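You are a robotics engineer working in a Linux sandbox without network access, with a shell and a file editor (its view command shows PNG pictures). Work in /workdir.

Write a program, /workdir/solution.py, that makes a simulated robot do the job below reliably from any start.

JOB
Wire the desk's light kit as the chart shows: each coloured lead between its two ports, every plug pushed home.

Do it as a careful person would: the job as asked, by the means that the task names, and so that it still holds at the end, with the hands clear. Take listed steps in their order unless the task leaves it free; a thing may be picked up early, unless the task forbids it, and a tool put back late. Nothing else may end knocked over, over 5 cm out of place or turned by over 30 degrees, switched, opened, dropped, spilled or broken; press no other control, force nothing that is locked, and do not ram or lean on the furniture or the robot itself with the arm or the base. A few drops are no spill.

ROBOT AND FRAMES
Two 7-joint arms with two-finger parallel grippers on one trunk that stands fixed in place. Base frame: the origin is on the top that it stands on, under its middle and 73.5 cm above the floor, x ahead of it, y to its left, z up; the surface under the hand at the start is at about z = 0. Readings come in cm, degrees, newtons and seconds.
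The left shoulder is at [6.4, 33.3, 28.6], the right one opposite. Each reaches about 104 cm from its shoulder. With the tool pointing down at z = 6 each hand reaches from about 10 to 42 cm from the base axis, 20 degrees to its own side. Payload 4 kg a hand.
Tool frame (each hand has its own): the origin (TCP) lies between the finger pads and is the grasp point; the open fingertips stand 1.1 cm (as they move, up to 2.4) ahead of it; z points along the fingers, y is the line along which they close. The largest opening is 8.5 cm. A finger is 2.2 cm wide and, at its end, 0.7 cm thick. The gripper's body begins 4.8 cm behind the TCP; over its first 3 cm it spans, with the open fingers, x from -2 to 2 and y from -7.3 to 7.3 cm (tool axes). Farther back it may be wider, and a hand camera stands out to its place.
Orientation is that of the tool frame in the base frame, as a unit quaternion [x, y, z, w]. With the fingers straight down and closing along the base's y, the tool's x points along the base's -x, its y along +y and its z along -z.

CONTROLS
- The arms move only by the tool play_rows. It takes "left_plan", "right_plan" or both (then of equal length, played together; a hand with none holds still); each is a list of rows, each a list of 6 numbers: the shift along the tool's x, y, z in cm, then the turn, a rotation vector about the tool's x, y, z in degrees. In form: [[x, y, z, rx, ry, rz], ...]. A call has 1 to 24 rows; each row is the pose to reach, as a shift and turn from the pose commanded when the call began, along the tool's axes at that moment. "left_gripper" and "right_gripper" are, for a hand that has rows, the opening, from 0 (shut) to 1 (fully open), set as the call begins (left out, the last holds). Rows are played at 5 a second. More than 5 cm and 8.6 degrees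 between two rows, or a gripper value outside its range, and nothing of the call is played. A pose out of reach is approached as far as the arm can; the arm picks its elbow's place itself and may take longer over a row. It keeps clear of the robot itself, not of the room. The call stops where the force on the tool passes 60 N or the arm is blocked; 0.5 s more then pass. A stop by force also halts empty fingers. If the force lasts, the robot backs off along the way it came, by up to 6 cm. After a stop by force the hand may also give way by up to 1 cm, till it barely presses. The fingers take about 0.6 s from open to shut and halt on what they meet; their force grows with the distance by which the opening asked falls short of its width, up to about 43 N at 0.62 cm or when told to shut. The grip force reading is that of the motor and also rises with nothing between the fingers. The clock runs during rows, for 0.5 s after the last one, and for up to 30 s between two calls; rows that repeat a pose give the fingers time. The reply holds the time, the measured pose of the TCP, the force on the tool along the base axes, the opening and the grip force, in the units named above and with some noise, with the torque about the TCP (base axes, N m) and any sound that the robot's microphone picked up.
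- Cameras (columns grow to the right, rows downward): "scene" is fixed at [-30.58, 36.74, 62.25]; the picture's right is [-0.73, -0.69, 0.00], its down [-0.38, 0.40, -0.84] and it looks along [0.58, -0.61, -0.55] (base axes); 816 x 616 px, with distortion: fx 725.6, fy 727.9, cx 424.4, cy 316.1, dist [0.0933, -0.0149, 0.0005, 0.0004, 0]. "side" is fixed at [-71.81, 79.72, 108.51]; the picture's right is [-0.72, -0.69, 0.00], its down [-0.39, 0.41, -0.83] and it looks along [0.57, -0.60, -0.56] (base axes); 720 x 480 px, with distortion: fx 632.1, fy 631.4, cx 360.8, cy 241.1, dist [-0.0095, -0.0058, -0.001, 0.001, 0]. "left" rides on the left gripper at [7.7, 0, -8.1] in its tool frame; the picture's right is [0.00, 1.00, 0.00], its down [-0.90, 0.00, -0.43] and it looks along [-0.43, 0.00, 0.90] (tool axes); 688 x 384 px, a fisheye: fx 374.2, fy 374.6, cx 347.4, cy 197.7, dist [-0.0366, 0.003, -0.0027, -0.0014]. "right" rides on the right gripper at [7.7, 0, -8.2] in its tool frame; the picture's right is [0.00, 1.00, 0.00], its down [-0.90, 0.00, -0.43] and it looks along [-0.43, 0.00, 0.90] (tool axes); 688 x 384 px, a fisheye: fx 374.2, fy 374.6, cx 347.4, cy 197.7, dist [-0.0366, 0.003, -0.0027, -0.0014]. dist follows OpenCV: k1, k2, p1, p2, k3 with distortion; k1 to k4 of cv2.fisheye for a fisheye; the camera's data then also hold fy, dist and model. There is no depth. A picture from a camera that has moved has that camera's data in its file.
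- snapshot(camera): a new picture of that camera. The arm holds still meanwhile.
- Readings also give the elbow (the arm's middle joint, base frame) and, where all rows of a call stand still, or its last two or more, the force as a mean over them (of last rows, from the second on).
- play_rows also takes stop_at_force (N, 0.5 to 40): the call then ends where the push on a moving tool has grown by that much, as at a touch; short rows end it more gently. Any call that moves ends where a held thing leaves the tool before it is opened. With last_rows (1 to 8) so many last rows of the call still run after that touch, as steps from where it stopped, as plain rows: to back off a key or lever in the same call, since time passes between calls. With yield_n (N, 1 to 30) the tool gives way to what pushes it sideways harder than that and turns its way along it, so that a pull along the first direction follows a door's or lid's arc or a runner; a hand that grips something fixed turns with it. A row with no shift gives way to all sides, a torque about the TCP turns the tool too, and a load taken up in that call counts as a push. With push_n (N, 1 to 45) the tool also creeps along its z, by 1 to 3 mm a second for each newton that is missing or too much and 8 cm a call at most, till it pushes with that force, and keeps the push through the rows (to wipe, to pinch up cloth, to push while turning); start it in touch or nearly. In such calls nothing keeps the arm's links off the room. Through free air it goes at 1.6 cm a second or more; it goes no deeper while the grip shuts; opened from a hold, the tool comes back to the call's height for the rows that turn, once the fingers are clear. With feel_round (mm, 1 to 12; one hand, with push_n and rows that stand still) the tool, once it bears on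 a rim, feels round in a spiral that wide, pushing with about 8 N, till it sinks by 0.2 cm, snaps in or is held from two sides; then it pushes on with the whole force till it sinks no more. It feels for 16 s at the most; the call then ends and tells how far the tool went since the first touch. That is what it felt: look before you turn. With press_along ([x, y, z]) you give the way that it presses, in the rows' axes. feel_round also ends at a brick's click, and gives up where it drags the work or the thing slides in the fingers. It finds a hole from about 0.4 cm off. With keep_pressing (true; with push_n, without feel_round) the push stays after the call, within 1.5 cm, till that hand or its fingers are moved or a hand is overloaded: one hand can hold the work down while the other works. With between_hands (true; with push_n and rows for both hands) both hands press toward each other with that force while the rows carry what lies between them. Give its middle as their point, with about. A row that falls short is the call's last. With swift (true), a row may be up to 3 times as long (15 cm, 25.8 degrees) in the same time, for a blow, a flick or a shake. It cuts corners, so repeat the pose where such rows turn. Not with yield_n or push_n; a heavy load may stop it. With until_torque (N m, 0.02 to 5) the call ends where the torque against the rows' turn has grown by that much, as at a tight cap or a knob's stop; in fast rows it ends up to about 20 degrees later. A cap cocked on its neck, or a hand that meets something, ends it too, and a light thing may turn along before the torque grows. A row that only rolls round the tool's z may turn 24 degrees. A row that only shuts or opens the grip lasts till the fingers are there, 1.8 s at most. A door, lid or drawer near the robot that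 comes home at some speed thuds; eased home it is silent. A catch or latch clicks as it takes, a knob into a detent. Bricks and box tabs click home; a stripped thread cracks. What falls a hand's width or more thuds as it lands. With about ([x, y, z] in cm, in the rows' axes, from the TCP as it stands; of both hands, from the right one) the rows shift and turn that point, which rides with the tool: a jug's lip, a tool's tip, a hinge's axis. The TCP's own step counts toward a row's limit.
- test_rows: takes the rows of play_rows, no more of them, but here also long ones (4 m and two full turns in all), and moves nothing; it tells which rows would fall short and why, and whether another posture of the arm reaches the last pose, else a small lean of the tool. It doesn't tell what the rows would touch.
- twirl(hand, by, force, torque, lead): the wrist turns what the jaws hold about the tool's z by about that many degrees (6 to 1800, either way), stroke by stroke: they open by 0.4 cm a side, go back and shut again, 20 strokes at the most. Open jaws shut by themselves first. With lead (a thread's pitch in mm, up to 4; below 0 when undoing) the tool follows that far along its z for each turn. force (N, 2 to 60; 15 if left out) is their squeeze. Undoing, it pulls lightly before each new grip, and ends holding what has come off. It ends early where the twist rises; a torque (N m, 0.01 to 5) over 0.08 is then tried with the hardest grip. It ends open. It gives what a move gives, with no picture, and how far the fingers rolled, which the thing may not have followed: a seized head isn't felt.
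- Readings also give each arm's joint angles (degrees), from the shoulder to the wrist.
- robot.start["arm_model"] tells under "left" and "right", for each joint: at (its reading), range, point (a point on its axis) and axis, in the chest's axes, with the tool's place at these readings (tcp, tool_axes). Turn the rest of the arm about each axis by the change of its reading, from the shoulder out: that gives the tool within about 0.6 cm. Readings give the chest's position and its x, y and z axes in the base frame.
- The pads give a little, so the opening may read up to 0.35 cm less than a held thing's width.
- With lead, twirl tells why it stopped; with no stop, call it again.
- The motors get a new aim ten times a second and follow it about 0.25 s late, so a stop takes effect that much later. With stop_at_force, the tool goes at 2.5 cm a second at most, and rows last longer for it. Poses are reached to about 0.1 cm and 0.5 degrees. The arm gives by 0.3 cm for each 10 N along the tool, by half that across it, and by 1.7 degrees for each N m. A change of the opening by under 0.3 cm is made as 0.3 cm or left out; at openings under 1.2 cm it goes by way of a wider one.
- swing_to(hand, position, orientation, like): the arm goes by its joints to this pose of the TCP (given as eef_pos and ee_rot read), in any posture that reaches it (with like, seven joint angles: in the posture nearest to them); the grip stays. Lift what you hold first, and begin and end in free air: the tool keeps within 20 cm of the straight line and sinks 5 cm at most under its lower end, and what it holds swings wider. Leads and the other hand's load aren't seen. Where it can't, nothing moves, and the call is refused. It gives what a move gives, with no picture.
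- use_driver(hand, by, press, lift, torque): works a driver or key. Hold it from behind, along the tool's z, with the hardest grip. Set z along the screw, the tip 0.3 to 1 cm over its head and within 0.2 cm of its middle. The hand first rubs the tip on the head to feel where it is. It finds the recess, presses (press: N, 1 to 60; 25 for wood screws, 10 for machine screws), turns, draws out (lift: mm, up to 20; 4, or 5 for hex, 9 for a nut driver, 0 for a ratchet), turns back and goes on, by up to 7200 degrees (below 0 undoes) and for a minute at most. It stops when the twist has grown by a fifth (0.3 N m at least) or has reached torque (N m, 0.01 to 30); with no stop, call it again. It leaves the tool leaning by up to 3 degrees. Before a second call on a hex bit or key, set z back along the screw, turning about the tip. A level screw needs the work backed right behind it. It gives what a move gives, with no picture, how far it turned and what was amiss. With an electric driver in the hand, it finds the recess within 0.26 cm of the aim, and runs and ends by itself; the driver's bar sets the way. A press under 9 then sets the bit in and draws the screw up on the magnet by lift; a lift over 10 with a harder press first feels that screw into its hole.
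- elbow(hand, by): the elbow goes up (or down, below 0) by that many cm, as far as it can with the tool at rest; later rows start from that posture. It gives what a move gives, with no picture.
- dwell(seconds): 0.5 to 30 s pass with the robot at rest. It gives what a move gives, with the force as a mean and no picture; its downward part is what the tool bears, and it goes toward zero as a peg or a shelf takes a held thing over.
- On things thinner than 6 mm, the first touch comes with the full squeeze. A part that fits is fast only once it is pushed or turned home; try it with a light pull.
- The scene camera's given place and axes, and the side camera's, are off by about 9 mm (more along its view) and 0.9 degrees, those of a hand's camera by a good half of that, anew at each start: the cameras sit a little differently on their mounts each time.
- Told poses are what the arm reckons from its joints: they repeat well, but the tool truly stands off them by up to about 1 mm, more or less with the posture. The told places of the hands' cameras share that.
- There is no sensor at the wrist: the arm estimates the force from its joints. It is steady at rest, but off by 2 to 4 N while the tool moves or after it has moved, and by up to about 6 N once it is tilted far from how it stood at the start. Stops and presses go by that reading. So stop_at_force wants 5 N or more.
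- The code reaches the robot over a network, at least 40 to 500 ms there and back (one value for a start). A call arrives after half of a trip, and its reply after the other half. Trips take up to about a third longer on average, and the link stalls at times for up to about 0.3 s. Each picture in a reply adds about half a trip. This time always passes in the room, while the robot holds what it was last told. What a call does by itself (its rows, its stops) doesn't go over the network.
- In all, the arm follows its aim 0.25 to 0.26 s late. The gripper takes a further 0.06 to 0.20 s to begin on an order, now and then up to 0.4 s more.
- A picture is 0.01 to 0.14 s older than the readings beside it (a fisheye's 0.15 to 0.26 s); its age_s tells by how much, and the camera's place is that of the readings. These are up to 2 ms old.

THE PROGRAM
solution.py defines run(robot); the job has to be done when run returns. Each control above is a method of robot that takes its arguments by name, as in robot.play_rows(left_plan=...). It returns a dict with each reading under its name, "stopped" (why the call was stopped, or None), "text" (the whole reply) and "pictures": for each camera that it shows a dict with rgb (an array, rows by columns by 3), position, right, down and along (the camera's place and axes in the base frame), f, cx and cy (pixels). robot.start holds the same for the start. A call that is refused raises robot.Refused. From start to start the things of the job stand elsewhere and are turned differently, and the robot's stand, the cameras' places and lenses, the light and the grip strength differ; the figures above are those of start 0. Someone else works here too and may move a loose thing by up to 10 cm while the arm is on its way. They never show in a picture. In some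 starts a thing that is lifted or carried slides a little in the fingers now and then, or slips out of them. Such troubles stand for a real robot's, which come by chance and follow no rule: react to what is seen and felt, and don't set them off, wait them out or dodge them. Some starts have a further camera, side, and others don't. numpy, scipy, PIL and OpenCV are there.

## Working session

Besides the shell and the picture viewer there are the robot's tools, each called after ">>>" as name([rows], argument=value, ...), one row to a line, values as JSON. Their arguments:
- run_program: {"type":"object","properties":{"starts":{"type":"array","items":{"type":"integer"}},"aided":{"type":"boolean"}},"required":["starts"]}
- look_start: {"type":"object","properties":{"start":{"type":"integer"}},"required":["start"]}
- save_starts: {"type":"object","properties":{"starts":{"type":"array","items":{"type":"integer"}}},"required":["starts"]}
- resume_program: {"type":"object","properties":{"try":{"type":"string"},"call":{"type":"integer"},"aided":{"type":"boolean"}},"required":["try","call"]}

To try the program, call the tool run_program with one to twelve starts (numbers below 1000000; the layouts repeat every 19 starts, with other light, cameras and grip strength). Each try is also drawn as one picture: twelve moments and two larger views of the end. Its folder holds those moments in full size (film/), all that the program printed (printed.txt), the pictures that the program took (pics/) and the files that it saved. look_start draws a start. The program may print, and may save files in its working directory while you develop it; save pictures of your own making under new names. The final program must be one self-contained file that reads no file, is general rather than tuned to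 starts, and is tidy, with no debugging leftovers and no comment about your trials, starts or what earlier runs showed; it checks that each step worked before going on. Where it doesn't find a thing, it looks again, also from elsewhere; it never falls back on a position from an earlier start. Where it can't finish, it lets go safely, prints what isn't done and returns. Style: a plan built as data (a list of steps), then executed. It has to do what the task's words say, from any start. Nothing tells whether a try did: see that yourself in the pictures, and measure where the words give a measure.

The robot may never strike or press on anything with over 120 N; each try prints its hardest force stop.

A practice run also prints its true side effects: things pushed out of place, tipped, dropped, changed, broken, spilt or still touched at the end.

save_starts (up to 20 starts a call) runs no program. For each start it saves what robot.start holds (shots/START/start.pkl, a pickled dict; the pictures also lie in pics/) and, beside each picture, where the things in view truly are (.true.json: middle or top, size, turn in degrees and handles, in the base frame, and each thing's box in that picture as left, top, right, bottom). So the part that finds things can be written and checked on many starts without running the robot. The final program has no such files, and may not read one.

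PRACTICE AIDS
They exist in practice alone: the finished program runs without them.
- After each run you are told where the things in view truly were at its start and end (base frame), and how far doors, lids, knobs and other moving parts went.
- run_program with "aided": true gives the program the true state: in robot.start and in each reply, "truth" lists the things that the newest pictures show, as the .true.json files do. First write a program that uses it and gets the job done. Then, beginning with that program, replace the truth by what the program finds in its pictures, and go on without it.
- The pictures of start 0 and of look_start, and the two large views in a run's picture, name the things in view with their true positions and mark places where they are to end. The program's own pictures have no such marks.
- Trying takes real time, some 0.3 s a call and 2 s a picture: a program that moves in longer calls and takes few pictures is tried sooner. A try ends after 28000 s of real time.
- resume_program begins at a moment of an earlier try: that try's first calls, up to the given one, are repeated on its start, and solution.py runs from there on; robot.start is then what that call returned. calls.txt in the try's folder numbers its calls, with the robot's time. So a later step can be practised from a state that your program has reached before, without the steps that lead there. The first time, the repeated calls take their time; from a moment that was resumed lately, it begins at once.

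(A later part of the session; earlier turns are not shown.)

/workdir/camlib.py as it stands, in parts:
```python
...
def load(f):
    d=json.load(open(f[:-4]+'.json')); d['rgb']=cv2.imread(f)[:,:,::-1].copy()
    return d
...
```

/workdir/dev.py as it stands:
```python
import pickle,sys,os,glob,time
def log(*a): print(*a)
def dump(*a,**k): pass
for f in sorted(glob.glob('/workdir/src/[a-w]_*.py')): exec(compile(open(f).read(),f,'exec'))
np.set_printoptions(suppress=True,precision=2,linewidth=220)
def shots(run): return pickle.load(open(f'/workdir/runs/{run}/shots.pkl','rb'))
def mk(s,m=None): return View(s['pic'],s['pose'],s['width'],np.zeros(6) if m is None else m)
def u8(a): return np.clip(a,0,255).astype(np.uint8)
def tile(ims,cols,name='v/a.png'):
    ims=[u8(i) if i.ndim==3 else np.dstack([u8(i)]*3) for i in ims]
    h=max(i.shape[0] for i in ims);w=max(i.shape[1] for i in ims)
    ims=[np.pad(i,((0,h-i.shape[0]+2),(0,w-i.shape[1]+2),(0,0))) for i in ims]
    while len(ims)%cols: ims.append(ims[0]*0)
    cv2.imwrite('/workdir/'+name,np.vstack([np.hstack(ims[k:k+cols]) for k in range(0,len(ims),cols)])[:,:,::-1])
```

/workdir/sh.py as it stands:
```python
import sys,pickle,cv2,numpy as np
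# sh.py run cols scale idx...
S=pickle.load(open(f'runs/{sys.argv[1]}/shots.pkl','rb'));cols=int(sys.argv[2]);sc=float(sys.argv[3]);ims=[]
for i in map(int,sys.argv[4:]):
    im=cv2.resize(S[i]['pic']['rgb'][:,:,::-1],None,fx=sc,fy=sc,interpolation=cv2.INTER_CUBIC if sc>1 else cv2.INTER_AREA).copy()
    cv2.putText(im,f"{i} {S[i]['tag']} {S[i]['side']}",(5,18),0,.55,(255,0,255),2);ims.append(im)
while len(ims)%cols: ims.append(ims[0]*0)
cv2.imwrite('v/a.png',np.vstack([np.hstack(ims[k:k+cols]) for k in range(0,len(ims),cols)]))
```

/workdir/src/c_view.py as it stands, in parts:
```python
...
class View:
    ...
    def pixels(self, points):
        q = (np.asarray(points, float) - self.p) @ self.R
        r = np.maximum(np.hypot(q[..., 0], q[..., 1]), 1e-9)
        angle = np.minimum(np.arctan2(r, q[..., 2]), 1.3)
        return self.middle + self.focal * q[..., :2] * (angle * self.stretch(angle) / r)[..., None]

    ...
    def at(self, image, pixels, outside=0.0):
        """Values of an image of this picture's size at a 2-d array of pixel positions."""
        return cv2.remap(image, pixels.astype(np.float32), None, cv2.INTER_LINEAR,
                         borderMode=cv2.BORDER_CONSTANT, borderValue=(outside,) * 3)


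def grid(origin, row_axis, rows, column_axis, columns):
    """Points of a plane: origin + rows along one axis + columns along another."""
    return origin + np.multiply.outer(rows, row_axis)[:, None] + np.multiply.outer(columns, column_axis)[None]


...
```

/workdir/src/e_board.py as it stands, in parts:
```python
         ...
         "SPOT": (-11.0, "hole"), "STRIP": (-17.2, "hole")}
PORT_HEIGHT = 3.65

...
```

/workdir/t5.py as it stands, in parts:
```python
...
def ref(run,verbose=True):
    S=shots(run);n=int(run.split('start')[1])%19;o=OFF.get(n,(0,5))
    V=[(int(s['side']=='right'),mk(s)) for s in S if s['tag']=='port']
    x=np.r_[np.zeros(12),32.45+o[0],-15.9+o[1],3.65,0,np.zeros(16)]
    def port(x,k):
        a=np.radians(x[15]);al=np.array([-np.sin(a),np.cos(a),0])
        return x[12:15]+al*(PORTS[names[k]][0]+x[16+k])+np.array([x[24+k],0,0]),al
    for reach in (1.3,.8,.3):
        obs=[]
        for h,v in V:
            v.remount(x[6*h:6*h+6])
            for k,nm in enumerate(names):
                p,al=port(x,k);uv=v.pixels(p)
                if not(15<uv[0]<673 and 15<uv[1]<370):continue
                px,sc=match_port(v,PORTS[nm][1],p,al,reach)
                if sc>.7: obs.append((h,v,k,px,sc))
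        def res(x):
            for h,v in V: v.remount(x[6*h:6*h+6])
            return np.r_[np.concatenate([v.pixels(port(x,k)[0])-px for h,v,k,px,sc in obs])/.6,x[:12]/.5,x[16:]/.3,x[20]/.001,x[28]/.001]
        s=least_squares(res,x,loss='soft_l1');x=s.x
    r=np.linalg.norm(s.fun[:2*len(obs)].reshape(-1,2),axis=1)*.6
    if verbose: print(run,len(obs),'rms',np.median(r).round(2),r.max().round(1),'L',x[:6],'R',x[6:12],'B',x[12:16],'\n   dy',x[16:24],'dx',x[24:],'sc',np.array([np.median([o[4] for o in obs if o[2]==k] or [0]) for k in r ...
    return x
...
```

```bash
cd /workdir; cut -c1-190 runs/007_start0/log.txt | head -120
```

```text
/workdir/runs/007_start0 0
True
red POWER 12 V [([17.2, 11.8, 0.6], -13.0, 90), ([19.2, -12.5, 0.6], -158.0, 90), ([23.9, 13.4, 0.7], -17.0, 90), ([23.9, -11.0, 0.7], -163.0, 90), ([20.0, -19.5, 0.7], -12.0, 90), ([22.0, -
down [23.77 13.15  2.58] [-0.   -0.   -0.01] F [-0.8 -0.8 -0.1] T [0.1, 0.03, -0.05] w 3.44 None None 22.3
shut [23.77 13.14  2.59] [ 0.07 -0.09 -0.01] F [-0.83 -0.83 -0.09] T [0.1, 0.03, -0.05] w 1.36 None None 24.3
OFFSET [0.   0.25 0.  ]
pre [29.28 -3.4   5.49] [-0.   -0.11 -0.23] F [-0.8 -2.   0.1] T [0.19, 0.04, 0.06] w 1.36 None None 28.7
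rest [29.26 -3.4   5.51] [-0.   -0.11 -0.23] F [-0.79 -2.09  0.14] T [0.2, 0.04, 0.06] w 1.36 None None 30.5
  push -1.20 [29.71 -3.44  5.5 ] [-0.   -0.11 -0.23] F [-0.89 -1.89 -1.49] T [0.15, 0.08, 0.07] w 1.36 None None 31.9
  push -1.05 [29.76 -3.48  5.51] [-0.   -0.23 -0.11] F [-3.43 -2.35 -0.89] T [0.08, 0.11, 0.03] w 1.36 None None 33.3
  push -0.90 [29.76 -3.52  5.51] [-0.11 -0.34 -0.  ] F [-5.2  -2.9  -0.78] T [0.07, 0.15, 0.01] w 1.36 None None 34.7
  push -0.75 [29.88 -3.69  5.55] [-0.34 -0.34  0.23] F [-5.19 -4.18 -0.25] T [-0.09, 0.27, -0.07] w 1.36 None None 36.0
  push -0.60 [29.95 -3.71  5.54] [-0.23 -0.34  0.23] F [-5.49 -3.28 -0.62] T [-0.07, 0.26, -0.06] w 1.36 None None 37.4
  push -0.45 [29.98 -3.71  5.55] [-0.23 -0.46  0.34] F [-7.57 -4.02 -0.41] T [-0.06, 0.29, -0.08] w 1.36 None None 38.7
  push -0.30 [30.09 -3.71  5.56] [-0.23 -0.46  0.34] F [-8.32 -4.13 -0.16] T [-0.06, 0.29, -0.08] w 1.36 None None 40.1
  push -0.15 [30.14 -3.71  5.57] [-0.23 -0.57  0.34] F [-10.1   -3.97   0.68] T [-0.05, 0.3, -0.08] w 1.36 None None 41.4
  push -0.00 [30.21 -3.71  5.56] [-0.23 -0.57  0.34] F [-11.92  -3.46   2.79] T [-0.03, 0.28, -0.08] w 1.36 None None 42.8
  push 0.15 [30.26 -3.71  5.56] [-0.11 -0.8   0.34] F [-14.17  -3.74   3.4 ] T [0.01, 0.26, -0.1] w 1.36 None None 44.1
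  push 0.30 [30.26 -3.71  5.58] [-0.   -0.92  0.34] F [-15.55  -3.     4.02] T [0.01, 0.24, -0.07] w 1.36 None None 45.5
  push 0.45 [30.65 -3.7   5.57] [-0.23 -0.8   0.34] F [-12.46  -4.32   2.23] T [0.01, 0.22, -0.08] w 1.36 None snap 46.9
  push 0.60 [30.66 -3.7   5.58] [-0.11 -0.92  0.34] F [-14.8   -4.22   2.98] T [0.01, 0.25, -0.06] w 1.36 None None 48.2
open [30.65 -3.7   5.57] [-0.34 -0.57 -0.  ] F [-1.19 -0.88 -0.86] T [0.02, 0.02, -0.01] w 2.72 None None 52.0
after [([31.0, -3.8, 3.6], -90.0, 92), ([22.0, -14.1, 0.7], -147.0, 90)]
red DIMMER IN [([17.2, 11.8, 0.6], -13.0, 90), ([19.1, -12.5, 0.6], -157.0, 90), ([31.0, -3.8, 3.6], -90.0, 92), ([22.0, -14.1, 0.7], -147.0, 90), ([20.0, -19.5, 0.7], -12.0, 90), ([22.0, -4
down [ 21.99 -14.17   2.94] [0. 0. 0.] F [ 0.6 -3.2  6.6] T [-0.01, 0.12, 0.0] w 3.39 None None 61.1
shut [ 21.77 -14.2    2.92] [ 0.05 -0.16 -0.  ] F [-0.53 -3.21  6.93] T [-0.05, 0.25, -0.02] w 1.36 None None 63.0
OFFSET [ 0.   -0.25  0.  ]
pre [ 29.1  -11.42   5.11] [0. 0. 0.] F [-0.5 -0.8 -1.1] T [-0.04, -0.02, 0.12] w 1.36 None None 66.9
rest [ 29.08 -11.43   5.13] [0. 0. 0.] F [-0.47 -0.76 -1.06] T [-0.04, -0.03, 0.11] w 1.36 None None 68.7
  push -1.20 [ 29.58 -11.74   5.53] [ 0.11 -0.    0.23] F [-2.76  0.36 -0.7 ] T [-0.08, 0.03, 0.13] w 1.36 None None 70.0
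  push -1.05 [ 29.59 -11.74   5.54] [ 0.23 -0.11  0.34] F [-5.2   0.92  0.26] T [-0.07, 0.07, 0.15] w 1.36 None None 71.4
  push -0.90 [ 29.59 -11.74   5.55] [ 0.23 -0.23  0.34] F [-7.15  1.21  0.67] T [-0.05, 0.1, 0.15] w 1.36 None None 72.8
  push -0.75 [ 29.6  -11.74   5.55] [ 0.23 -0.34  0.34] F [-9.15  1.62  1.17] T [-0.03, 0.13, 0.17] w 1.36 None None 74.2
  push -0.60 [ 29.6  -11.74   5.56] [ 0.34 -0.46  0.46] F [-11.36   2.27   1.79] T [-0.03, 0.16, 0.18] w 1.36 None None 75.5
  push -0.45 [ 29.61 -11.74   5.56] [ 0.34 -0.57  0.46] F [-13.19   2.41   2.16] T [-0.04, 0.2, 0.19] w 1.36 None None 76.8
  push -0.30 [ 29.62 -11.74   5.57] [ 0.46 -0.69  0.46] F [-15.17   2.76   2.65] T [-0.03, 0.21, 0.2] w 1.36 None None 78.2
  push -0.15 [ 29.63 -11.75   5.56] [ 0.34 -1.03  0.57] F [-17.42   2.71   2.92] T [-0.13, 0.33, 0.16] w 1.36 None None 79.5
  push -0.00 [ 29.63 -11.75   5.56] [ 0.34 -1.15  0.69] F [-19.26   2.98   3.15] T [-0.14, 0.36, 0.17] w 1.36 None None 80.9
  push 0.15 [ 29.63 -11.76   5.58] [ 0.34 -1.15  0.69] F [-20.99   3.17   3.54] T [-0.14, 0.39, 0.17] w 1.36 None None 82.3
  push 0.30 [ 29.63 -11.76   5.58] [ 0.57 -1.37  0.8 ] F [-22.79   3.41   3.91] T [-0.14, 0.41, 0.17] w 1.36 None None 83.6
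  push 0.45 [ 29.64 -11.76   5.58] [ 0.57 -1.37  0.8 ] F [-25.09   4.33   6.19] T [-0.1, 0.41, 0.2] w 1.36 None None 85.0
  push 0.60 [ 29.64 -11.76   5.59] [ 0.57 -1.6   0.92] F [-26.77   4.75   6.67] T [-0.1, 0.43, 0.21] w 1.36 None None 86.3
touch [ 29.59 -11.78   5.57] [0. 0. 0.] F [-0.2 -0.4 -0.7] T [-0.07, 0.12, 0.2] w 1.36 stopped in row 1 (left hand): the force on the tool changed by as much as was asked; the commanded pose
feel [ 30.66 -11.5    6.11] [0. 0. 0.] F [-9.93 -0.18  0.84] T [0.02, -0.37, 0.03] w 1.36 stopped in row 5 (left hand): it sank and bears again, or is held from two sides; the commanded pose
]
the left tool went since the first touch: [1.04, 0.25, 0.55]
chest position: [0.01, -0.02, 28.57]
chest axes: [[1.0, 0.0, 0.0], [0.0, 1.0, 0.0], [0.0, 0.0, 1.0]]
heard: snap
stopped in row 5 (left hand): it sank and bears again, or is held from two sides; the commanded pose is now the measured one
open [ 30.66 -11.5    6.1 ] [0. 0. 0.] F [-1.8   0.13 -0.67] T [0.06, -0.32, 0.01] w 2.72 None None 97.4
after [([31.0, -3.8, 3.6], -90.0, 92), ([31.0, -11.5, 3.8], -90.0, 87)]
black PAD [([17.2, 11.6, 0.6], -14.0, 90), ([19.1, -12.0, 0.6], -151.0, 90), ([31.0, -3.8, 3.6], -90.0, 92), ([31.0, -11.5, 3.8], -90.0, 87), ([20.0, -19.5, 0.7], -12.0, 90), ([22.0, -43.8, 
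down [17.12 11.34  2.57] [-0.07  0.09 -0.1 ] F [-0.3 -1.8 -0.8] T [0.24, -0.11, 0.07] w 3.44 None None 107.0
shut [17.11 11.34  2.57] [-0.07  0.09 -0.1 ] F [-0.34 -1.78 -0.77] T [0.24, -0.1, 0.07] w 1.73 None None 109.0
OFFSET [0.   0.   0.15]
pre [29.3  11.08  5.76] [ 0.11 -0.   -0.23] F [ 0.4 -1.3 -1.1] T [0.2, 0.07, -0.06] w 1.68 None None 113.3
rest [29.29 11.07  5.79] [ 0.11 -0.   -0.23] F [ 0.29 -1.36 -1.14] T [0.19, 0.05, -0.06] w 1.68 None None 115.1
  push -1.20 [29.64 11.05  5.77] [ 0.11 -0.   -0.34] F [-0.04 -0.21  0.15] T [0.05, 0.02, -0.07] w 1.68 None None 116.4
  push -1.05 [29.72 11.06  5.69] [ 0.11 -0.23 -0.23] F [-1.87  0.18 -2.22] T [-0.02, 0.1, -0.03] w 1.68 None None 117.8
  push -0.90 [29.89 11.08  5.67] [ 0.11 -0.23 -0.23] F [-2.91 -0.5  -1.69] T [-0.01, 0.22, -0.04] w 1.68 None None 119.1
  push -0.75 [29.91 11.07  5.67] [ 0.23 -0.23 -0.23] F [-4.18 -0.12 -1.09] T [0.02, 0.21, -0.03] w 1.68 None None 120.5
  push -0.60 [29.98 11.09  5.69] [ 0.23 -0.46 -0.11] F [-6.75 -0.81 -0.42] T [0.07, 0.16, -0.05] w 1.68 None None 121.8
  push -0.45 [29.99 11.1   5.7 ] [ 0.23 -0.57 -0.  ] F [-8.91 -2.34 -0.2 ] T [0.04, 0.21, -0.1] w 1.68 None None 123.2
  push -0.30 [30.1  11.08  5.7 ] [ 0.11 -0.57 -0.  ] F [-9.87 -2.9  -0.13] T [0.07, 0.21, -0.12] w 1.68 None None 124.5
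  push -0.15 [30.15 11.08  5.71] [ 0.23 -0.69 -0.  ] F [-11.39  -2.43   0.44] T [0.05, 0.26, -0.12] w 1.68 None None 125.9
  push -0.00 [30.2  11.09  5.73] [ 0.23 -0.8   0.11] F [-14.06  -2.26   0.58] T [0.04, 0.18, -0.14] w 1.68 None None 127.3
  push 0.15 [30.26 11.09  5.69] [ 0.23 -1.03  0.11] F [-16.46  -2.15   1.1 ] T [-0.05, 0.2, -0.11] w 1.68 None None 128.6
  push 0.30 [30.65 11.06  5.69] [ 0.23 -0.69 -0.  ] F [-12.41  -2.06  -1.18] T [0.18, 0.11, -0.05] w 1.68 None snap 130.0
  push 0.45 [30.65 11.06  5.69] [ 0.23 -0.8  -0.  ] F [-15.02  -2.68  -0.44] T [0.17, 0.12, -0.04] w 1.68 None None 131.4
  push 0.60 [30.66 11.06  5.7 ] [ 0.23 -1.03  0.11] F [-17.45  -3.26   0.13] T [0.15, 0.14, -0.03] w 1.68 None None 132.7
open [30.64 11.06  5.67] [ 0.11 -0.34 -0.23] F [-1.15 -0.49 -1.07] T [0.13, -0.05, -0.04] w 2.69 None None 136.4
after [([31.0, 11.0, 3.7], -90.0, 90), ([18.3, -5.5, 0.6], 175.0, 90)]
black POWER USB [([31.0, 11.0, 3.7], -90.0, 90), ([18.3, -5.5, 0.6], 175.0, 90), ([31.0, -3.8, 3.6], -90.0, 92), ([31.0, -11.5, 3.8], -90.0, 87), ([20.0, -19.5, 0.7], -12.0, 90), ([22.0, -43
down [18.31 -5.19  2.48] [ 0.07 -0.25 -0.06] F [-0.5 -1.4  0.7] T [0.15, -0.13, -0.01] w 3.44 None None 146.6
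shut [18.32 -5.21  2.52] [ 0.08 -0.08 -0.06] F [-0.53 -1.47  0.85] T [0.13, -0.11, 0.0] w 1.73 None None 148.5
OFFSET [0.  0.  0.3]
pre [29.28  2.32  5.9 ] [0.   0.23 0.23] F [-2.1 -1.5  0.8] T [0.3, -0.22, 0.03] w 1.73 None None 153.3
rest [29.27  2.31  5.92] [0.   0.11 0.23] F [-2.15 -1.5   0.81] T [0.31, -0.21, 0.02] w 1.73 None None 155.0
  push -1.20 [29.68  2.32  5.92] [0.   0.11 0.34] F [-2.64 -0.72  0.46] T [0.22, -0.25, 0.07] w 1.73 None None 156.4
  push -1.05 [29.8   2.33  5.93] [ 0.    0.   -0.23] F [-2.2  -1.03  0.58] T [0.26, -0.16, 0.12] w 1.73 None None 157.7
  push -0.90 [29.8   2.32  5.94] [ 0.11 -0.11 -0.23] F [-4.51 -1.14  1.62] T [0.27, -0.12, 0.13] w 1.73 None None 159.1
  push -0.75 [29.81  2.32  5.94] [ 0.11 -0.23 -0.11] F [-6.74 -1.32  2.05] T [0.27, -0.08, 0.15] w 1.73 None None 160.4
  push -0.60 [29.81  2.32  5.95] [ 0.23 -0.34 -0.  ] F [-8.97 -1.4   2.49] T [0.27, -0.05, 0.15] w 1.73 None None 161.8
  push -0.45 [29.82  2.32  5.95] [ 0.23 -0.46 -0.  ] F [-11.23  -1.37   2.95] T [0.28, -0.02, 0.16] w 1.73 None None 163.1
  push -0.30 [29.82  2.32  5.95] [ 0.23 -0.69  0.11] F [-13.58  -1.24   3.48] T [0.27, 0.01, 0.17] w 1.73 None None 164.5
  push -0.15 [29.83  2.32  5.95] [ 0.34 -0.8   0.11] F [-15.87  -1.08   4.  ] T [0.28, 0.04, 0.19] w 1.73 None None 165.8
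  push -0.00 [29.83  2.32  5.95] [ 0.34 -0.92  0.11] F [-18.15  -0.94   4.53] T [0.3, 0.07, 0.21] w 1.73 None None 167.2
  push 0.15 [29.84  2.32  5.95] [ 0.34 -1.26  0.23] F [-22.16  -1.     5.5 ] T [0.29, 0.13, 0.23] w 1.73 None None 168.6
  push 0.30 [29.84  2.33  5.95] [ 0.46 -1.26  0.34] F [-23.53  -1.98   5.49] T [0.27, 0.15, 0.2] w 1.73 None None 169.9
  push 0.45 [29.85  2.33  5.95] [ 0.46 -1.38  0.34] F [-25.68  -2.32   5.96] T [0.25, 0.19, 0.21] w 1.68 None None 171.3
  push 0.60 [29.85  2.33  5.94] [ 0.57 -1.72  0.34] F [-28.6   -1.72   6.86] T [0.28, 0.21, 0.24] w 1.68 None None 172.6
touch [29.82  2.43  5.88] [0. 0. 0.] F [-1.2 -1.9 -2.1] T [0.21, -0.03, 0.11] w 1.68 stopped in row 1 (left hand): the force on the tool changed by as much as was asked; the commanded pose n
feel [30.73  2.28  5.92] [0. 0. 0.] F [-13.4   -1.24   0.34] T [0.41, -0.14, 0.05] w 1.68 stopped in row 5 (left hand): it sank and bears again, or is held from two sides; the commanded pose
80.0, -190.0]
the left tool went since the first touch: [0.9, -0.05, 0.04]
chest position: [0.01, -0.02, 28.57]
chest axes: [[1.0, 0.0, 0.0], [0.0, 1.0, 0.0], [0.0, 0.0, 1.0]]
stopped in row 5 (left hand): it sank and bears again, or is held from two sides; the commanded pose is now the measured one
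open [30.73  2.28  5.92] [0. 0. 0.] F [-0.83 -2.31 -0.2 ] T [0.19, -0.03, 0.05] w 2.69 None None 182.6
after [([31.0, 11.0, 3.7], -90.0, 90), ([30.7, 2.2, 3.8], -90.0, 87)]
yellow DIMMER A [([31.0, 11.0, 3.7], -90.0, 90), ([30.7, 2.2, 3.8], -90.0, 87), ([31.0, -3.8, 3.6], -90.0, 92), ([31.0, -11.5, 3.8], -90.0, 88), ([20.0, -19.5, 0.7], -12.0, 90), ([22.0, -43.
down [ 19.91 -19.72   2.55] [0.18 0.14 0.09] F [-0.8 -0.3  0.6] T [-0.08, -0.11, 0.03] w 3.36 None None 192.9
shut [ 19.9  -19.73   2.56] [0.18 0.14 0.09] F [-0.87 -0.28  0.57] T [-0.09, -0.12, 0.03] w 1.36 None None 194.8
OFFSET [0.  0.  0.2]
pre [ 29.24 -15.9    5.67] [-0.   -0.11 -0.  ] F [-0.2  0.1 -0.5] T [-0.09, -0.08, 0.02] w 1.36 None None 199.2
rest [ 29.22 -15.9    5.69] [-0.   -0.11 -0.  ] F [-0.27  0.07 -0.51] T [-0.08, -0.09, 0.02] w 1.36 None None 201.0
  push -1.20 [ 29.69 -15.92   5.64] [-0.   -0.11 -0.  ] F [-0.72 -1.95 -1.9 ] T [0.15, -0.16, 0.03] w 1.36 None None 202.3
  push -1.05 [ 29.76 -15.93   5.59] [-0.   -0.34 -0.  ] F [-1.78 -1.87 -1.64] T [0.22, 0.03, 0.05] w 1.36 None None 203.7
  push -0.90 [ 29.8  -15.93   5.6 ] [-0.   -0.34  0.11] F [-2.65 -1.92 -2.17] T [0.21, 0.05, 0.04] w 1.36 None None 205.0
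  push -0.75 [ 29.89 -15.93   5.62] [-0.   -0.46  0.11] F [-3.86 -1.26 -2.28] T [0.17, 0.02, 0.1] w 1.36 None None 206.4
  push -0.60 [ 29.94 -15.92   5.62] [ 0.11 -0.46  0.11] F [-4.72 -1.05 -2.38] T [0.17, 0.06, 0.12] w 1.36 None None 207.8
  push -0.45 [ 29.95 -15.92   5.62] [ 0.11 -0.57  0.23] F [-6.31 -0.49 -2.04] T [0.17, 0.06, 0.14] w 1.36 None None 209.1
  push -0.30 [ 30.08 -15.92   5.61] [ 0.11 -0.57  0.23] F [-7.5   0.12 -1.77] T [0.18, 0.01, 0.11] w 1.36 None None 210.5
  push -0.15 [ 30.11 -15.92   5.62] [ 0.23 -0.69  0.23] F [-8.51  0.4  -1.52] T [0.18, 0.06, 0.12] w 1.36 None None 211.9
  push -0.00 [ 30.15 -15.93   5.61] [ 0.23 -0.8   0.34] F [-9.9   0.65 -1.34] T [0.2, 0.07, 0.11] w 1.36 None None 213.3
  push 0.15 [ 30.19 -15.93   5.61] [ 0.23 -0.92  0.34] F [-11.77   1.28  -0.7 ] T [0.18, 0.08, 0.13] w 1.36 None None 214.6
  push 0.30 [ 30.24 -15.93   5.63] [ 0.34 -1.03  0.46] F [-13.59   1.5   -0.44] T [0.19, 0.13, 0.15] w 1.36 None None 216.0
  push 0.45 [ 30.27 -15.92   5.63] [ 0.23 -1.15  0.34] F [-14.53   0.9   -0.5 ] T [0.18, 0.15, 0.13] w 1.36 None None 217.3
  push 0.60 [ 30.29 -15.93   5.63] [ 0.34 -1.15  0.34] F [-15.43   1.47   0.39] T [0.22, 0.19, 0.16] w 1.36 None None 218.8
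```

```bash
cd /workdir; for s in 0 19 38 57; do echo == $s; grep -E "OFFSET|snap|^feel|^touch|^after" runs/007_start$s/log.txt | cut -c1-170 | grep -v "^left\|^heard"; done
```

```text
== 0
OFFSET [0.   0.25 0.  ]
  push 0.45 [30.65 -3.7   5.57] [-0.23 -0.8   0.34] F [-12.46  -4.32   2.23] T [0.01, 0.22, -0.08] w 1.36 None snap 46.9
after [([31.0, -3.8, 3.6], -90.0, 92), ([22.0, -14.1, 0.7], -147.0, 90)]
OFFSET [ 0.   -0.25  0.  ]
touch [ 29.59 -11.78   5.57] [0. 0. 0.] F [-0.2 -0.4 -0.7] T [-0.07, 0.12, 0.2] w 1.36 stopped in row 1 (left hand): the force on the tool changed by as much as was asked
feel [ 30.66 -11.5    6.11] [0. 0. 0.] F [-9.93 -0.18  0.84] T [0.02, -0.37, 0.03] w 1.36 stopped in row 5 (left hand): it sank and bears again, or is held from two sides
after [([31.0, -3.8, 3.6], -90.0, 92), ([31.0, -11.5, 3.8], -90.0, 87)]
OFFSET [0.   0.   0.15]
  push 0.30 [30.65 11.06  5.69] [ 0.23 -0.69 -0.  ] F [-12.41  -2.06  -1.18] T [0.18, 0.11, -0.05] w 1.68 None snap 130.0
after [([31.0, 11.0, 3.7], -90.0, 90), ([18.3, -5.5, 0.6], 175.0, 90)]
OFFSET [0.  0.  0.3]
touch [29.82  2.43  5.88] [0. 0. 0.] F [-1.2 -1.9 -2.1] T [0.21, -0.03, 0.11] w 1.68 stopped in row 1 (left hand): the force on the tool changed by as much as was asked; 
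feel [30.73  2.28  5.92] [0. 0. 0.] F [-13.4   -1.24   0.34] T [0.41, -0.14, 0.05] w 1.68 stopped in row 5 (left hand): it sank and bears again, or is held from two sides
after [([31.0, 11.0, 3.7], -90.0, 90), ([30.7, 2.2, 3.8], -90.0, 87)]
OFFSET [0.  0.  0.2]
touch [ 29.94 -15.92   5.61] [ 0.11 -0.46  0.23] F [-5.5 -1.2 -2.8] T [0.13, 0.18, 0.02] w 1.36 None None 221.7
feel [ 30.71 -15.88   5.69] [0. 0. 0.] F [-8.64 -2.01 -0.89] T [0.01, 0.2, 0.04] w 1.36 stopped in row 5 (left hand): it sank and bears again, or is held from two sides; 
after [([31.0, -15.9, 3.8], -91.0, 88), ([19.5, -32.5, 0.7], 180.0, 90)]
OFFSET [0.  0.1 0. ]
touch [ 29.98 -26.91   5.6 ] [0. 0. 0.] F [-2.1 -1.9  0. ] T [0.09, 0.02, 0.12] w 1.36 stopped in row 1 (left hand): the force on the tool changed by as much as was asked
feel [ 30.81 -26.95   5.7 ] [0. 0. 0.] F [-9.73 -0.25  1.65] T [0.15, -0.18, 0.07] w 1.36 stopped in row 5 (left hand): it sank and bears again, or is held from two sides
after [([31.0, -16.0, 3.8], -91.0, 88), ([31.0, -27.0, 3.8], -90.0, 87)]
== 19
OFFSET [0.   0.25 0.  ]
  push 0.60 [30.75 -3.76  5.61] [-0.23 -0.46  0.57] F [-10.51  -1.85   3.87] T [-0.09, -0.03, 0.08] w 1.36 None snap 48.4
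after [([31.0, -3.8, 3.7], -91.0, 90), ([22.2, -14.2, 0.7], -145.0, 90)]
OFFSET [ 0.   -0.25  0.  ]
touch [ 29.07 -11.41   5.06] [0. 0. 0.] F [-2.5  0.6 -0.7] T [-0.04, 0.13, -0.02] w 1.36 stopped in row 1 (left hand): the force on the tool changed by as much as was ask
feel [ 29.08 -11.29   5.1 ] [ 0.92 -0.23 -0.  ] F [-7.71  1.59 -1.04] T [0.08, 0.08, 0.11] w 1.36 None None 105.5
after [([31.0, -3.8, 3.7], -90.0, 90), ([28.7, -16.9, 0.8], -128.0, 90)]
OFFSET [0.   0.   0.15]
  push 0.60 [30.74 11.07  5.62] [-0.11 -0.92 -0.  ] F [-13.    -1.41  -0.79] T [-0.24, -0.02, -0.02] w 1.73 None snap 143.3
after [([31.0, 11.0, 3.7], -90.0, 90), ([18.0, -5.4, 0.6], 174.0, 90)]
OFFSET [0.  0.  0.3]
  push 0.60 [30.7   2.25  5.59] [ 0.11 -1.15  0.34] F [-11.34  -0.67  -3.87] T [-0.24, 0.13, 0.11] w 1.68 None snap 184.0
after [([31.0, 11.0, 3.7], -90.0, 90), ([31.0, 2.2, 3.6], -90.0, 92)]
OFFSET [0.  0.  0.2]
touch [ 29.75 -15.96   5.6 ] [0. 0. 0.] F [-0.3  1.3 -0.5] T [-0.09, -0.12, 0.17] w 1.36 stopped in row 1 (left hand): the force on the tool changed by as much as was ask
feel [ 30.72 -16.11   5.59] [0. 0. 0.] F [-9.85  1.75 -0.21] T [-0.29, -0.27, 0.04] w 1.36 stopped in row 5 (left hand): it sank and bears again, or is held from two side
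after [([31.0, -16.0, 3.7], -90.0, 89), ([19.5, -32.7, 0.7], -179.0, 90)]
OFFSET [0.  0.1 0. ]
touch [ 29.82 -26.94   5.41] [0. 0. 0.] F [ 0.4 -0.1 -1.3] T [-0.19, -0.11, 0.16] w 1.36 stopped in row 1 (left hand): the force on the tool changed by as much as was ask
feel [ 30.91 -26.91   5.62] [0. 0. 0.] F [-9.97  0.92  0.69] T [0.2, -0.33, 0.14] w 1.36 stopped in row 5 (left hand): it sank and bears again, or is held from two sides;
after [([31.0, -16.0, 3.7], -90.0, 89), ([31.0, -27.0, 3.7], -90.0, 89)]
== 38
OFFSET [0.   0.25 0.  ]
  push 0.45 [30.68 -3.74  5.55] [-0.46 -0.46  0.34] F [-10.11  -2.59   2.58] T [-0.26, 0.25, -0.29] w 1.36 None snap 41.1
after [([31.0, -3.8, 3.7], -90.0, 90), ([22.2, -14.3, 0.7], -145.0, 90)]
OFFSET [ 0.   -0.25  0.  ]
touch [ 29.19 -11.67   5.45] [0. 0. 0.] F [-0.5  0.7 -0.3] T [0.06, 0.24, 0.02] w 1.36 stopped in row 1 (left hand): the force on the tool changed by as much as was asked
feel [ 30.31 -11.52   5.88] [0. 0. 0.] F [-12.23   1.64   2.49] T [0.02, -0.11, -0.11] w 1.36 stopped in row 5 (left hand): it sank and bears again, or is held from two s
after [([31.0, -3.8, 3.7], -90.0, 90), ([31.0, -11.5, 3.7], -90.0, 92)]
OFFSET [0.   0.   0.15]
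  push 0.30 [30.69 11.03  5.68] [ 0.11 -0.57 -0.  ] F [-14.29  -1.42   0.94] T [-0.13, -0.08, -0.06] w 1.68 None snap 109.0
after [([31.0, 11.0, 3.7], -90.0, 90), ([18.1, -5.5, 0.6], 174.0, 90)]
OFFSET [0.  0.  0.3]
  push 0.60 [30.75  2.25  5.77] [ 0.11 -0.92 -0.  ] F [-12.1    1.18  -0.44] T [-0.28, 0.26, 0.14] w 1.68 None snap 145.3
after [([31.0, 11.0, 3.7], -90.0, 90), ([31.0, 2.2, 3.7], -90.0, 89)]
OFFSET [0.  0.  0.2]
  push 0.45 [ 30.62 -16.     5.65] [ 0.34 -0.8   0.11] F [-12.76   1.47   2.11] T [-0.03, -0.04, 0.15] w 1.36 None snap 177.1
after [([31.0, -16.0, 3.7], -90.0, 90), ([19.6, -32.9, 0.7], -180.0, 90)]
OFFSET [0.  0.1 0. ]
touch [ 29.99 -26.96   5.58] [0. 0. 0.] F [-2.  -0.7 -0.2] T [-0.11, -0.01, -0.02] w 1.36 stopped in row 1 (left hand): the force on the tool changed by as much as was as
feel [ 30.82 -27.04   5.66] [0. 0. 0.] F [-9.73 -0.4   1.25] T [-0.19, -0.2, -0.13] w 1.36 stopped in row 5 (left hand): it sank and bears again, or is held from two side
after [([31.0, -16.0, 3.7], -90.0, 90), ([31.0, -27.0, 3.8], -90.0, 88)]
== 57
OFFSET [0.   0.25 0.  ]
touch [29.79 -3.46  5.45] [0. 0. 0.] F [-2.3  1.1 -0.2] T [-0.06, -0.07, -0.21] w 1.36 stopped in row 1 (left hand): the force on the tool changed by as much as was asked
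feel [30.8  -3.76  5.64] [0. 0. 0.] F [-11.02   0.34   1.35] T [-0.14, -0.19, -0.1] w 1.36 stopped in row 5 (left hand): it sank and bears again, or is held from two side
after [([31.0, -3.8, 3.8], -91.0, 88), ([22.0, -14.3, 0.7], -146.0, 90)]
OFFSET [ 0.   -0.25  0.  ]
touch [ 29.1  -11.65   5.49] [0. 0. 0.] F [-0.5  2.5  1.7] T [-0.02, 0.22, -0.19] w 1.36 stopped in row 1 (left hand): the force on the tool changed by as much as was ask
feel [ 30.23 -11.49   6.02] [0. 0. 0.] F [-9.55  1.33  1.89] T [0.07, -0.05, -0.08] w 1.36 stopped in row 5 (left hand): it sank and bears again, or is held from two side
after [([31.0, -3.8, 3.8], -91.0, 88), ([31.0, -11.5, 3.7], -90.0, 89)]
OFFSET [0.   0.   0.15]
  push 0.30 [30.73 11.05  5.61] [-0.11 -0.57  0.23] F [-11.34  -0.92  -1.96] T [0.01, 0.11, -0.05] w 1.68 None snap 119.6
after [([31.0, 11.0, 3.7], -90.0, 89), ([18.0, -5.4, 0.6], 174.0, 90)]
OFFSET [0.  0.  0.3]
  push 0.60 [30.77  2.25  5.68] [-0.   -0.8   0.11] F [-13.87  -1.06  -2.68] T [-0.02, 0.1, -0.03] w 1.72 None snap 157.2
after [([31.0, 11.0, 3.7], -90.0, 90), ([31.0, 2.2, 3.7], -90.0, 89)]
OFFSET [0.  0.  0.2]
touch [ 29.78 -15.97   5.61] [0. 0. 0.] F [ 0.   0.2 -1.8] T [0.2, 0.27, -0.11] w 1.36 stopped in row 1 (left hand): the force on the tool changed by as much as was asked
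feel [ 30.71 -16.14   5.56] [0. 0. 0.] F [-10.14   0.68  -1.2 ] T [-0.08, -0.29, -0.09] w 1.36 stopped in row 5 (left hand): it sank and bears again, or is held from two 
after [([31.0, -16.0, 3.7], -90.0, 90), ([19.5, -32.7, 0.7], -179.0, 90)]
OFFSET [0.  0.1 0. ]
touch [ 29.88 -26.97   5.6 ] [0. 0. 0.] F [-0.8  1.2 -1.6] T [-0.06, 0.04, -0.09] w 1.36 stopped in row 1 (left hand): the force on the tool changed by as much as was ask
feel [ 30.83 -27.02   5.69] [0. 0. 0.] F [-9.57  1.65  0.28] T [-0.11, -0.07, -0.1] w 1.36 stopped in row 5 (left hand): it sank and bears again, or is held from two side
after [([31.0, -16.0, 3.7], -90.0, 90), ([31.0, -27.0, 3.8], -90.0, 87)]
```

```bash
cd /workdir; python -c "
import pickle
S=pickle.load(open('runs/007_start0/shots.pkl','rb'));print([(i,s['tag']) for i,s in enumerate(S)])"; python sh.py 007_start0 3 0.8 0 1 2 3 4 5 6 7 8 13 14 15 24 35 36
```

```text
[(0, 'over'), (1, 'hover'), (2, 'shut'), (3, 'pre'), (4, 'pushed'), (5, 'after'), (6, 'over'), (7, 'hover'), (8, 'shut'), (9, 'pre'), (10, 'pushed'), (11, 'after'), (12, 'over'), (13, 'hover'), (14, 'shut'), (15, 'pre'), (16, 'pushed'), (17, 'after'), (18, 'over'), (19, 'hover'), (20, 'shut'), (21, 'pre'), (22, 'pushed'), (23, 'after'), (24, 'over'), (25, 'hover'), (26, 'shut'), (27, 'pre'), (28, 'pushed'), (29, 'after'), (30, 'over'), (31, 'hover'), (32, 'shut'), (33, 'pre'), (34, 'pushed'), (35, 'after'), (36, 'end')]
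```

View /workdir/v/a.png

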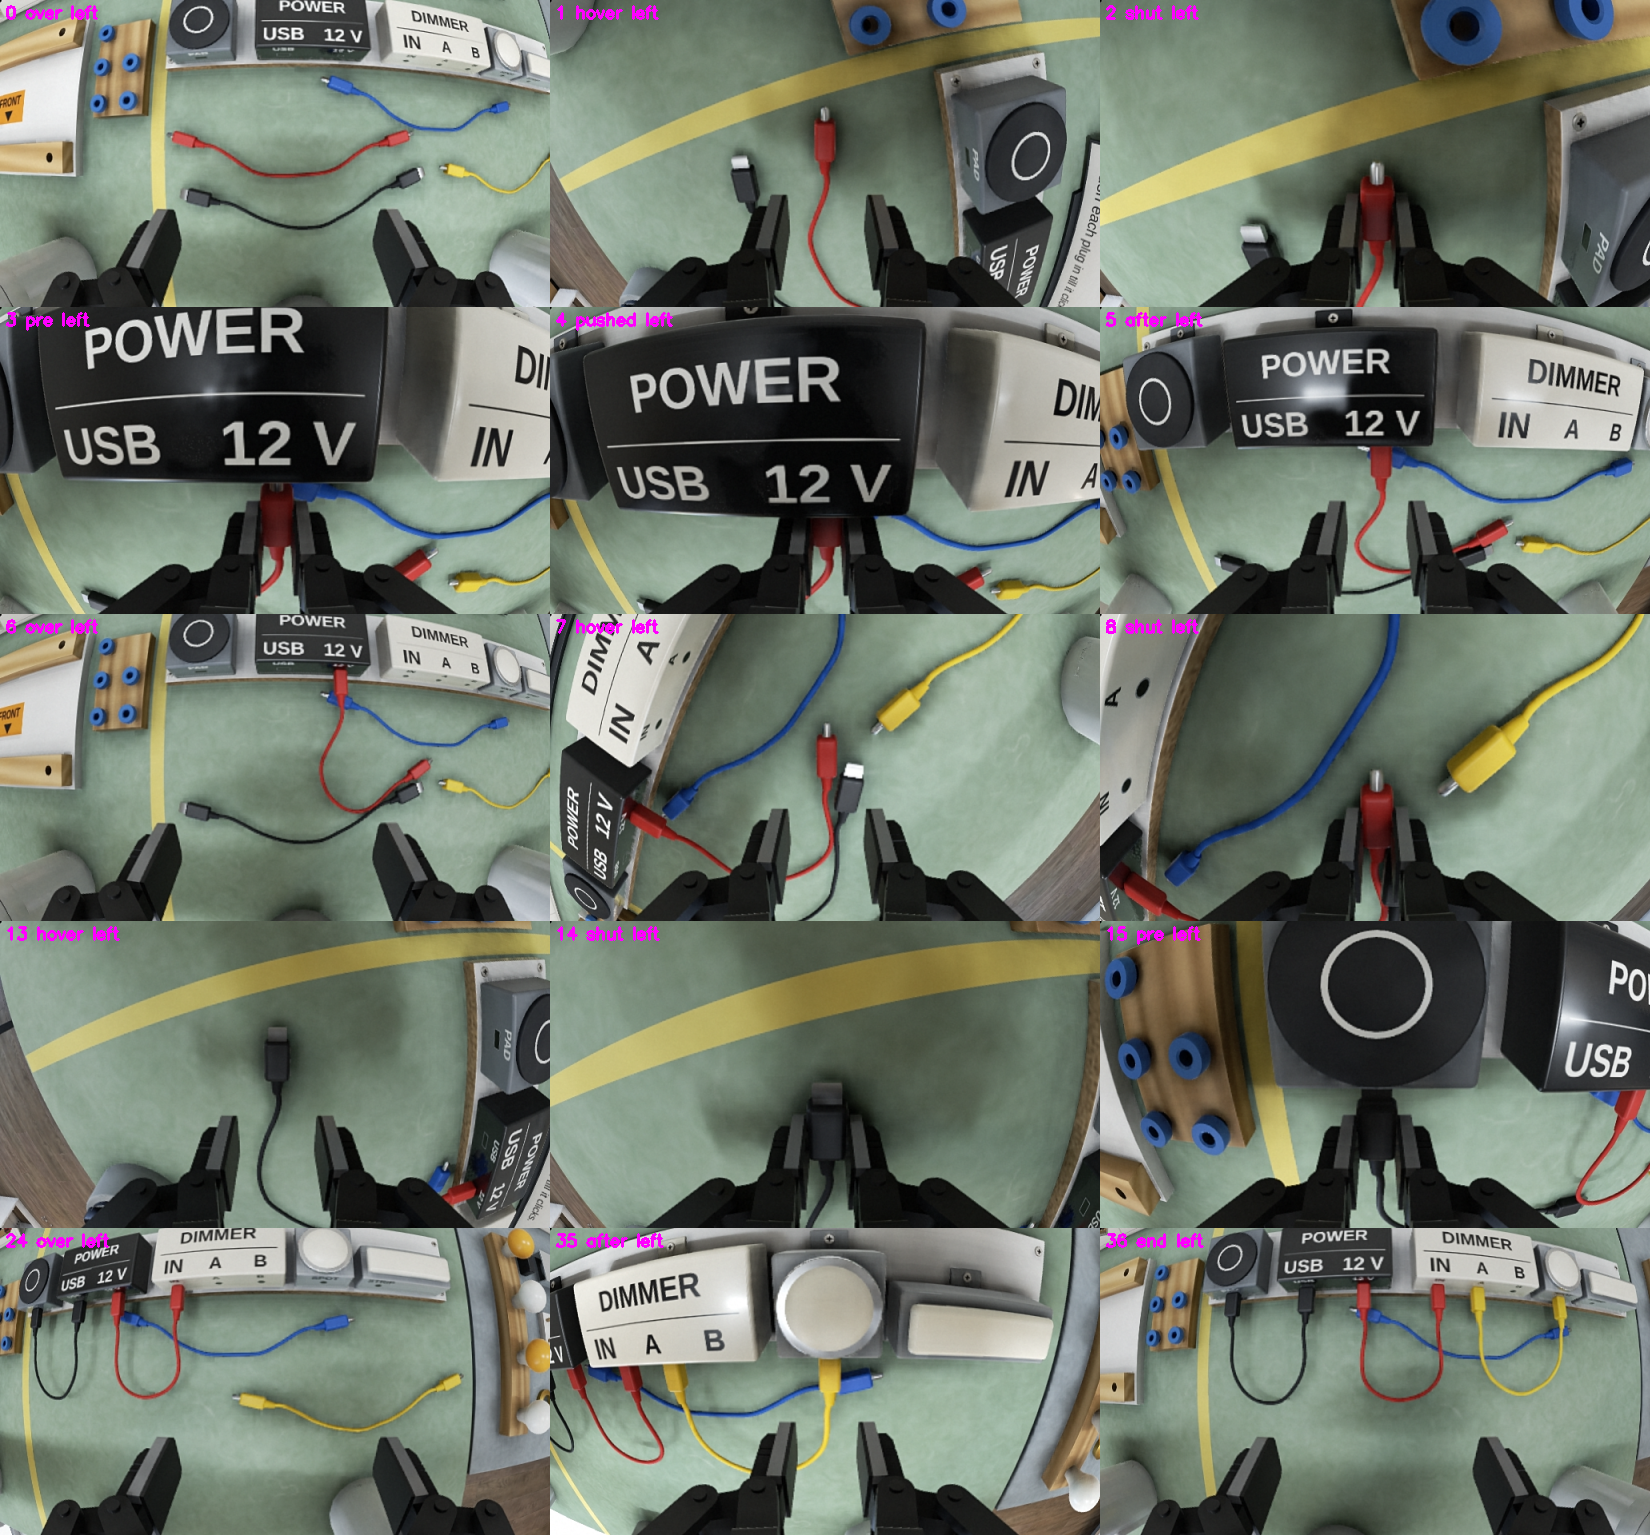

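```bash
cd /workdir; sed -i 's/PORT_HEIGHT = 3.65/PORT_HEIGHT = 3.7/' src/e_board.py; sed -i 's/3.65,0,np.zeros(16)/3.7,0,np.zeros(16)/; s#x\[20\]/.001,#(x[14]-3.7)/.02,x[20]/.001,#' t5.py; python t5.py | grep -v "^   " | cut -c1-200; cat > t7.py <<'EOF'
from dev import *
R=pickle.load(open('v/ref.pkl','rb'))
def things(t): return t['things'] if isinstance(t,dict) else t
for run,x in R.items():
    S=shots(run)
    for k in (3,10):
        s=S[k];v=mk(s,x[:6] if k<9 else x[6:12])
        def col(P): return np.median(v.at(v.rgb,v.pixels(np.array(P,float))[None])[0],0)
        out=f"{run[4:]:8s}{k:3d} table {col(grid(np.zeros(3),[1,0,0],np.arange(12,26.),[0,1,0],np.arange(-30,0.)).reshape(-1,3)).astype(int)}"
        for c in('red','yellow','blue','black'):
            P=[np.array(t['centre'])+[0,0,.3] for t in things(s['truth']) if t['name']==c+' plug']
            P=[p for p in P if 20<v.pixels(p)[0]<660 and 10<v.pixels(p)[1]<235]
            if P: out+=f" {c[:3]} {col([P[0]]).astype(int)}"
        print(out)
EOF
python t7.py
```

```text
005_start0 54 rms 0.27 0.7 L [ 0.08  0.08 -0.52  0.22 -0.06  0.01] R [-0.08  0.07 -1.17 -0.19 -0.91 -0.26] B [ 32.43 -15.89   3.7    0.09] 
005_start12 35 rms 0.46 1.1 L [-0.17 -0.35  0.16 -0.61  0.14 -0.28] R [ 0.48 -0.37  0.65 -0.42 -0.07  0.14] B [ 32.58 -31.11   3.7    0.42] 
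005_start15 47 rms 0.23 1.3 L [ 0.18 -0.33 -0.41 -0.15  0.08  0.06] R [-0.21 -0.13 -0.6  -0.18 -0.11  0.47] B [ 27.48 -20.99   3.7    0.03] 
005_start6 49 rms 0.21 0.5 L [-0.6  -0.47  0.62 -0.    0.26  0.13] R [-0.2   0.89  0.39 -0.12  0.42  0.05] B [ 32.47 -11.12   3.7    0.03] 
006_start1 53 rms 0.31 0.7 L [ 0.32  0.   -0.1   0.16  0.39 -0.47] R [-0.3   0.26 -0.66 -0.03 -0.27  0.02] B [ 32.47 -10.92   3.7    0.31] 
006_start10 51 rms 0.2 0.5 L [-0.8   0.3   0.    0.13 -0.13 -0.03] R [-0.    0.12  1.14 -0.37  0.6  -0.06] B [ 32.48 -11.05   3.7   -0.16] 
006_start11 52 rms 0.19 0.6 L [ 0.67  0.21  0.26  0.12 -0.64 -0.25] R [-0.34  0.44  0.11 -0.02  0.3   0.54] B [ 32.46 -21.01   3.7    0.15] 
006_start13 51 rms 0.25 1.2 L [ 0.03  0.01  0.75 -0.19  0.05 -0.19] R [-0.29 -0.04 -0.11 -0.56 -0.24  0.02] B [ 32.56 -10.95   3.7    0.22] 
006_start16 51 rms 0.21 0.7 L [-0.46 -0.29  0.55 -0.42  0.26 -0.62] R [-0.27  0.76  0.04  0.84  0.27 -0.67] B [ 32.51 -10.95   3.7    0.34] 
006_start17 53 rms 0.45 1.1 L [ 0.43  0.05 -0.49  0.52 -0.11  0.08] R [-0.17 -0.02 -0.53  0.03 -0.3   0.06] B [ 32.56 -11.01   3.7    0.32] 
006_start2 52 rms 0.2 0.7 L [-0.08  0.8  -1.01 -0.08 -0.    0.05] R [ 0.05  0.52  0.05 -0.38 -0.08  0.45] B [ 32.5  -10.84   3.7    0.2 ] 
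006_start3 51 rms 0.15 0.5 L [ 0.12  0.1   0.66  0.16  0.12 -0.41] R [0.33 0.28 1.   0.38 0.2  0.02] B [ 32.44 -10.99   3.7   -0.02] 
006_start4 51 rms 0.18 0.5 L [-0.36 -0.59  1.27 -0.09 -0.12  0.3 ] R [ 0.32 -0.01  0.32  0.34 -0.15  0.2 ] B [ 32.49 -10.94   3.7   -0.02] 
006_start5 53 rms 0.45 1.6 L [ 0.08  0.05  0.14 -0.42  0.46 -0.04] R [ 0.69 -0.02 -0.35  0.34 -0.06  0.19] B [ 32.42 -11.1    3.7    0.12] 
006_start8 48 rms 0.42 0.9 L [ 0.26 -0.13  0.8   0.19 -0.3  -0.04] R [ 0.14  0.02 -1.25  0.23 -0.28 -0.38] B [ 32.53 -26.02   3.7    0.19] 
006_start9 51 rms 0.17 0.4 L [ 0.18  0.18  1.17  0.5   0.17 -0.04] R [ 0.37 -0.07 -0.61  0.52  0.19 -0.32] B [ 32.46 -10.99   3.7    0.07] 
start0    3 table [165 187 168] red [184  58  53] yel [247 229 122] bla [54 57 60]
start0   10 table [165 185 167] red [206  69  65] yel [246 227 108] bla [63 62 68]
start12   3 table [169 194 174] red [216  79  74] yel [248 232 111] blu [ 66 108 192]
start12  10 table [142 165 146] red [185  72  71] yel [220 205  86]
start15   3 table [152 179 166] red [204  81  80] yel [242 224 121] blu [ 78 123 212] bla [48 53 60]
start15  10 table [129 152 138] red [179  69  70] yel [209 192  91] blu [ 67 107 186] bla [42 46 52]
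start6    3 table [145 173 159] red [193  83  86] yel [215 204 117]
start6   10 table [146 163 145] red [191  60  50] yel [229 203 103]
start1    3 table [146 173 157] red [143  43  38] bla [56 60 66]
start1   10 table [153 174 154] red [211  69  66] bla [67 71 75]
start10   3 table [133 161 150] red [138  40  34] yel [211 200  89] blu [ 66 107 196] bla [40 47 54]
start10  10 table [132 166 154] red [174  57  57] yel [232 228 117] blu [ 72 122 222] bla [45 55 64]
start11   3 table [142 158 135] red [181  57  50] yel [220 197  90] blu [ 87 121 183]
start11  10 table [162 180 155] red [241  81  75] yel [254 234 100] blu [ 76 111 198]
start13   3 table [155 180 159] red [180  51  45] yel [227 205  89] blu [ 70 113 205] bla [51 55 59]
start13  10 table [134 159 140] red [180  56  51] yel [208 192  91] blu [ 70 114 204] bla [49 54 58]
start16   3 table [181 209 192] red [218  77  75] yel [254 233 118] blu [ 97 146 250] bla [54 56 62]
start16  10 table [124 146 131] red [175  63  63] yel [185 165  75] blu [ 67 104 182] bla [40 42 47]
start17   3 table [150 181 171] yel [228 217 106] blu [ 75 122 224]
start17  10 table [151 174 157] red [198  60  56] yel [254 235 122] blu [ 75 118 210]
start2    3 table [165 187 169] red [206  78  77] yel [247 226 120] blu [ 97 140 220]
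start2   10 table [161 189 171] red [218  89  88] yel [254 244 142] blu [ 91 141 231]
start3    3 table [145 166 145] red [198  81  78] yel [219 197  85] bla [53 54 57]
start3   10 table [131 156 141] red [190  62  57] yel [221 208 102] bla [57 63 71]
start4    3 table [134 160 147] red [175  64  64] yel [207 194  85] blu [ 77 116 193] bla [46 51 58]
start4   10 table [148 173 152] red [202  82  80] yel [245 228 113] blu [ 81 118 203] bla [63 68 73]
start5    3 table [131 155 142] red [163  57  54] yel [201 187  87] blu [ 81 119 192]
start5   10 table [151 176 158] red [214  78  75] yel [249 232 125] blu [ 79 114 199]
start8    3 table [154 178 164] red [208  81  81] yel [239 217 119]
start8   10 table [122 147 134] red [181  77  81] yel [204 186  83]
start9    3 table [152 176 158] red [208  74  71] yel [237 216  90]
start9   10 table [151 181 161] red [196  74  70] yel [233 222 106]Traceback (most recent call last):
  File "/workdir/t5.py", line 29, in <module>
    for run in sorted(os.path.basename(os.path.dirname(f)) for f in glob.glob('runs/00[5-8]*/shots.pkl')): R[run]=ref(run)
                                                                                                                  ~~~^^^^^
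  File "/workdir/t5.py", line 23, in ref
    s=least_squares(res,x,loss='soft_l1');x=s.x
    return func(*args, **kwargs)
    vector_fun = VectorFunction(
        fun_wrapped,
    ...<6 lines>...
        workers=workers
    )
    self._update_fun()
    ~~~~~~~~~~~~~~~~^^
    self.f = self.fun_wrapped(xp_copy(self.x))
             ~~~~~~~~~~~~~~~~^^^^^^^^^^^^^^^^^
    return np.atleast_1d(self.fun(x))
                         ~~~~~~~~^^^
    return self.f(x, *self.args, **self.kwargs)
           ~~~~~~^^^^^^^^^^^^^^^^^^^^^^^^^^^^^^
  File "/workdir/t5.py", line 22, in res
    return np.r_[np.concatenate([v.pixels(port(x,k)[0])-px for h,v,k,px,sc in obs])/.6,x[:12]/.5,x[16:]/.3,(x[14]-3.7)/.02,x[20]/.001,x[28]/.001]
                 ~~~~~~~~~~~~~~^^^^^^^^^^^^^^^^^^^^^^^^^^^^^^^^^^^^^^^^^^^^^^^^^^^^
ValueError: need at least one array to concatenate
```

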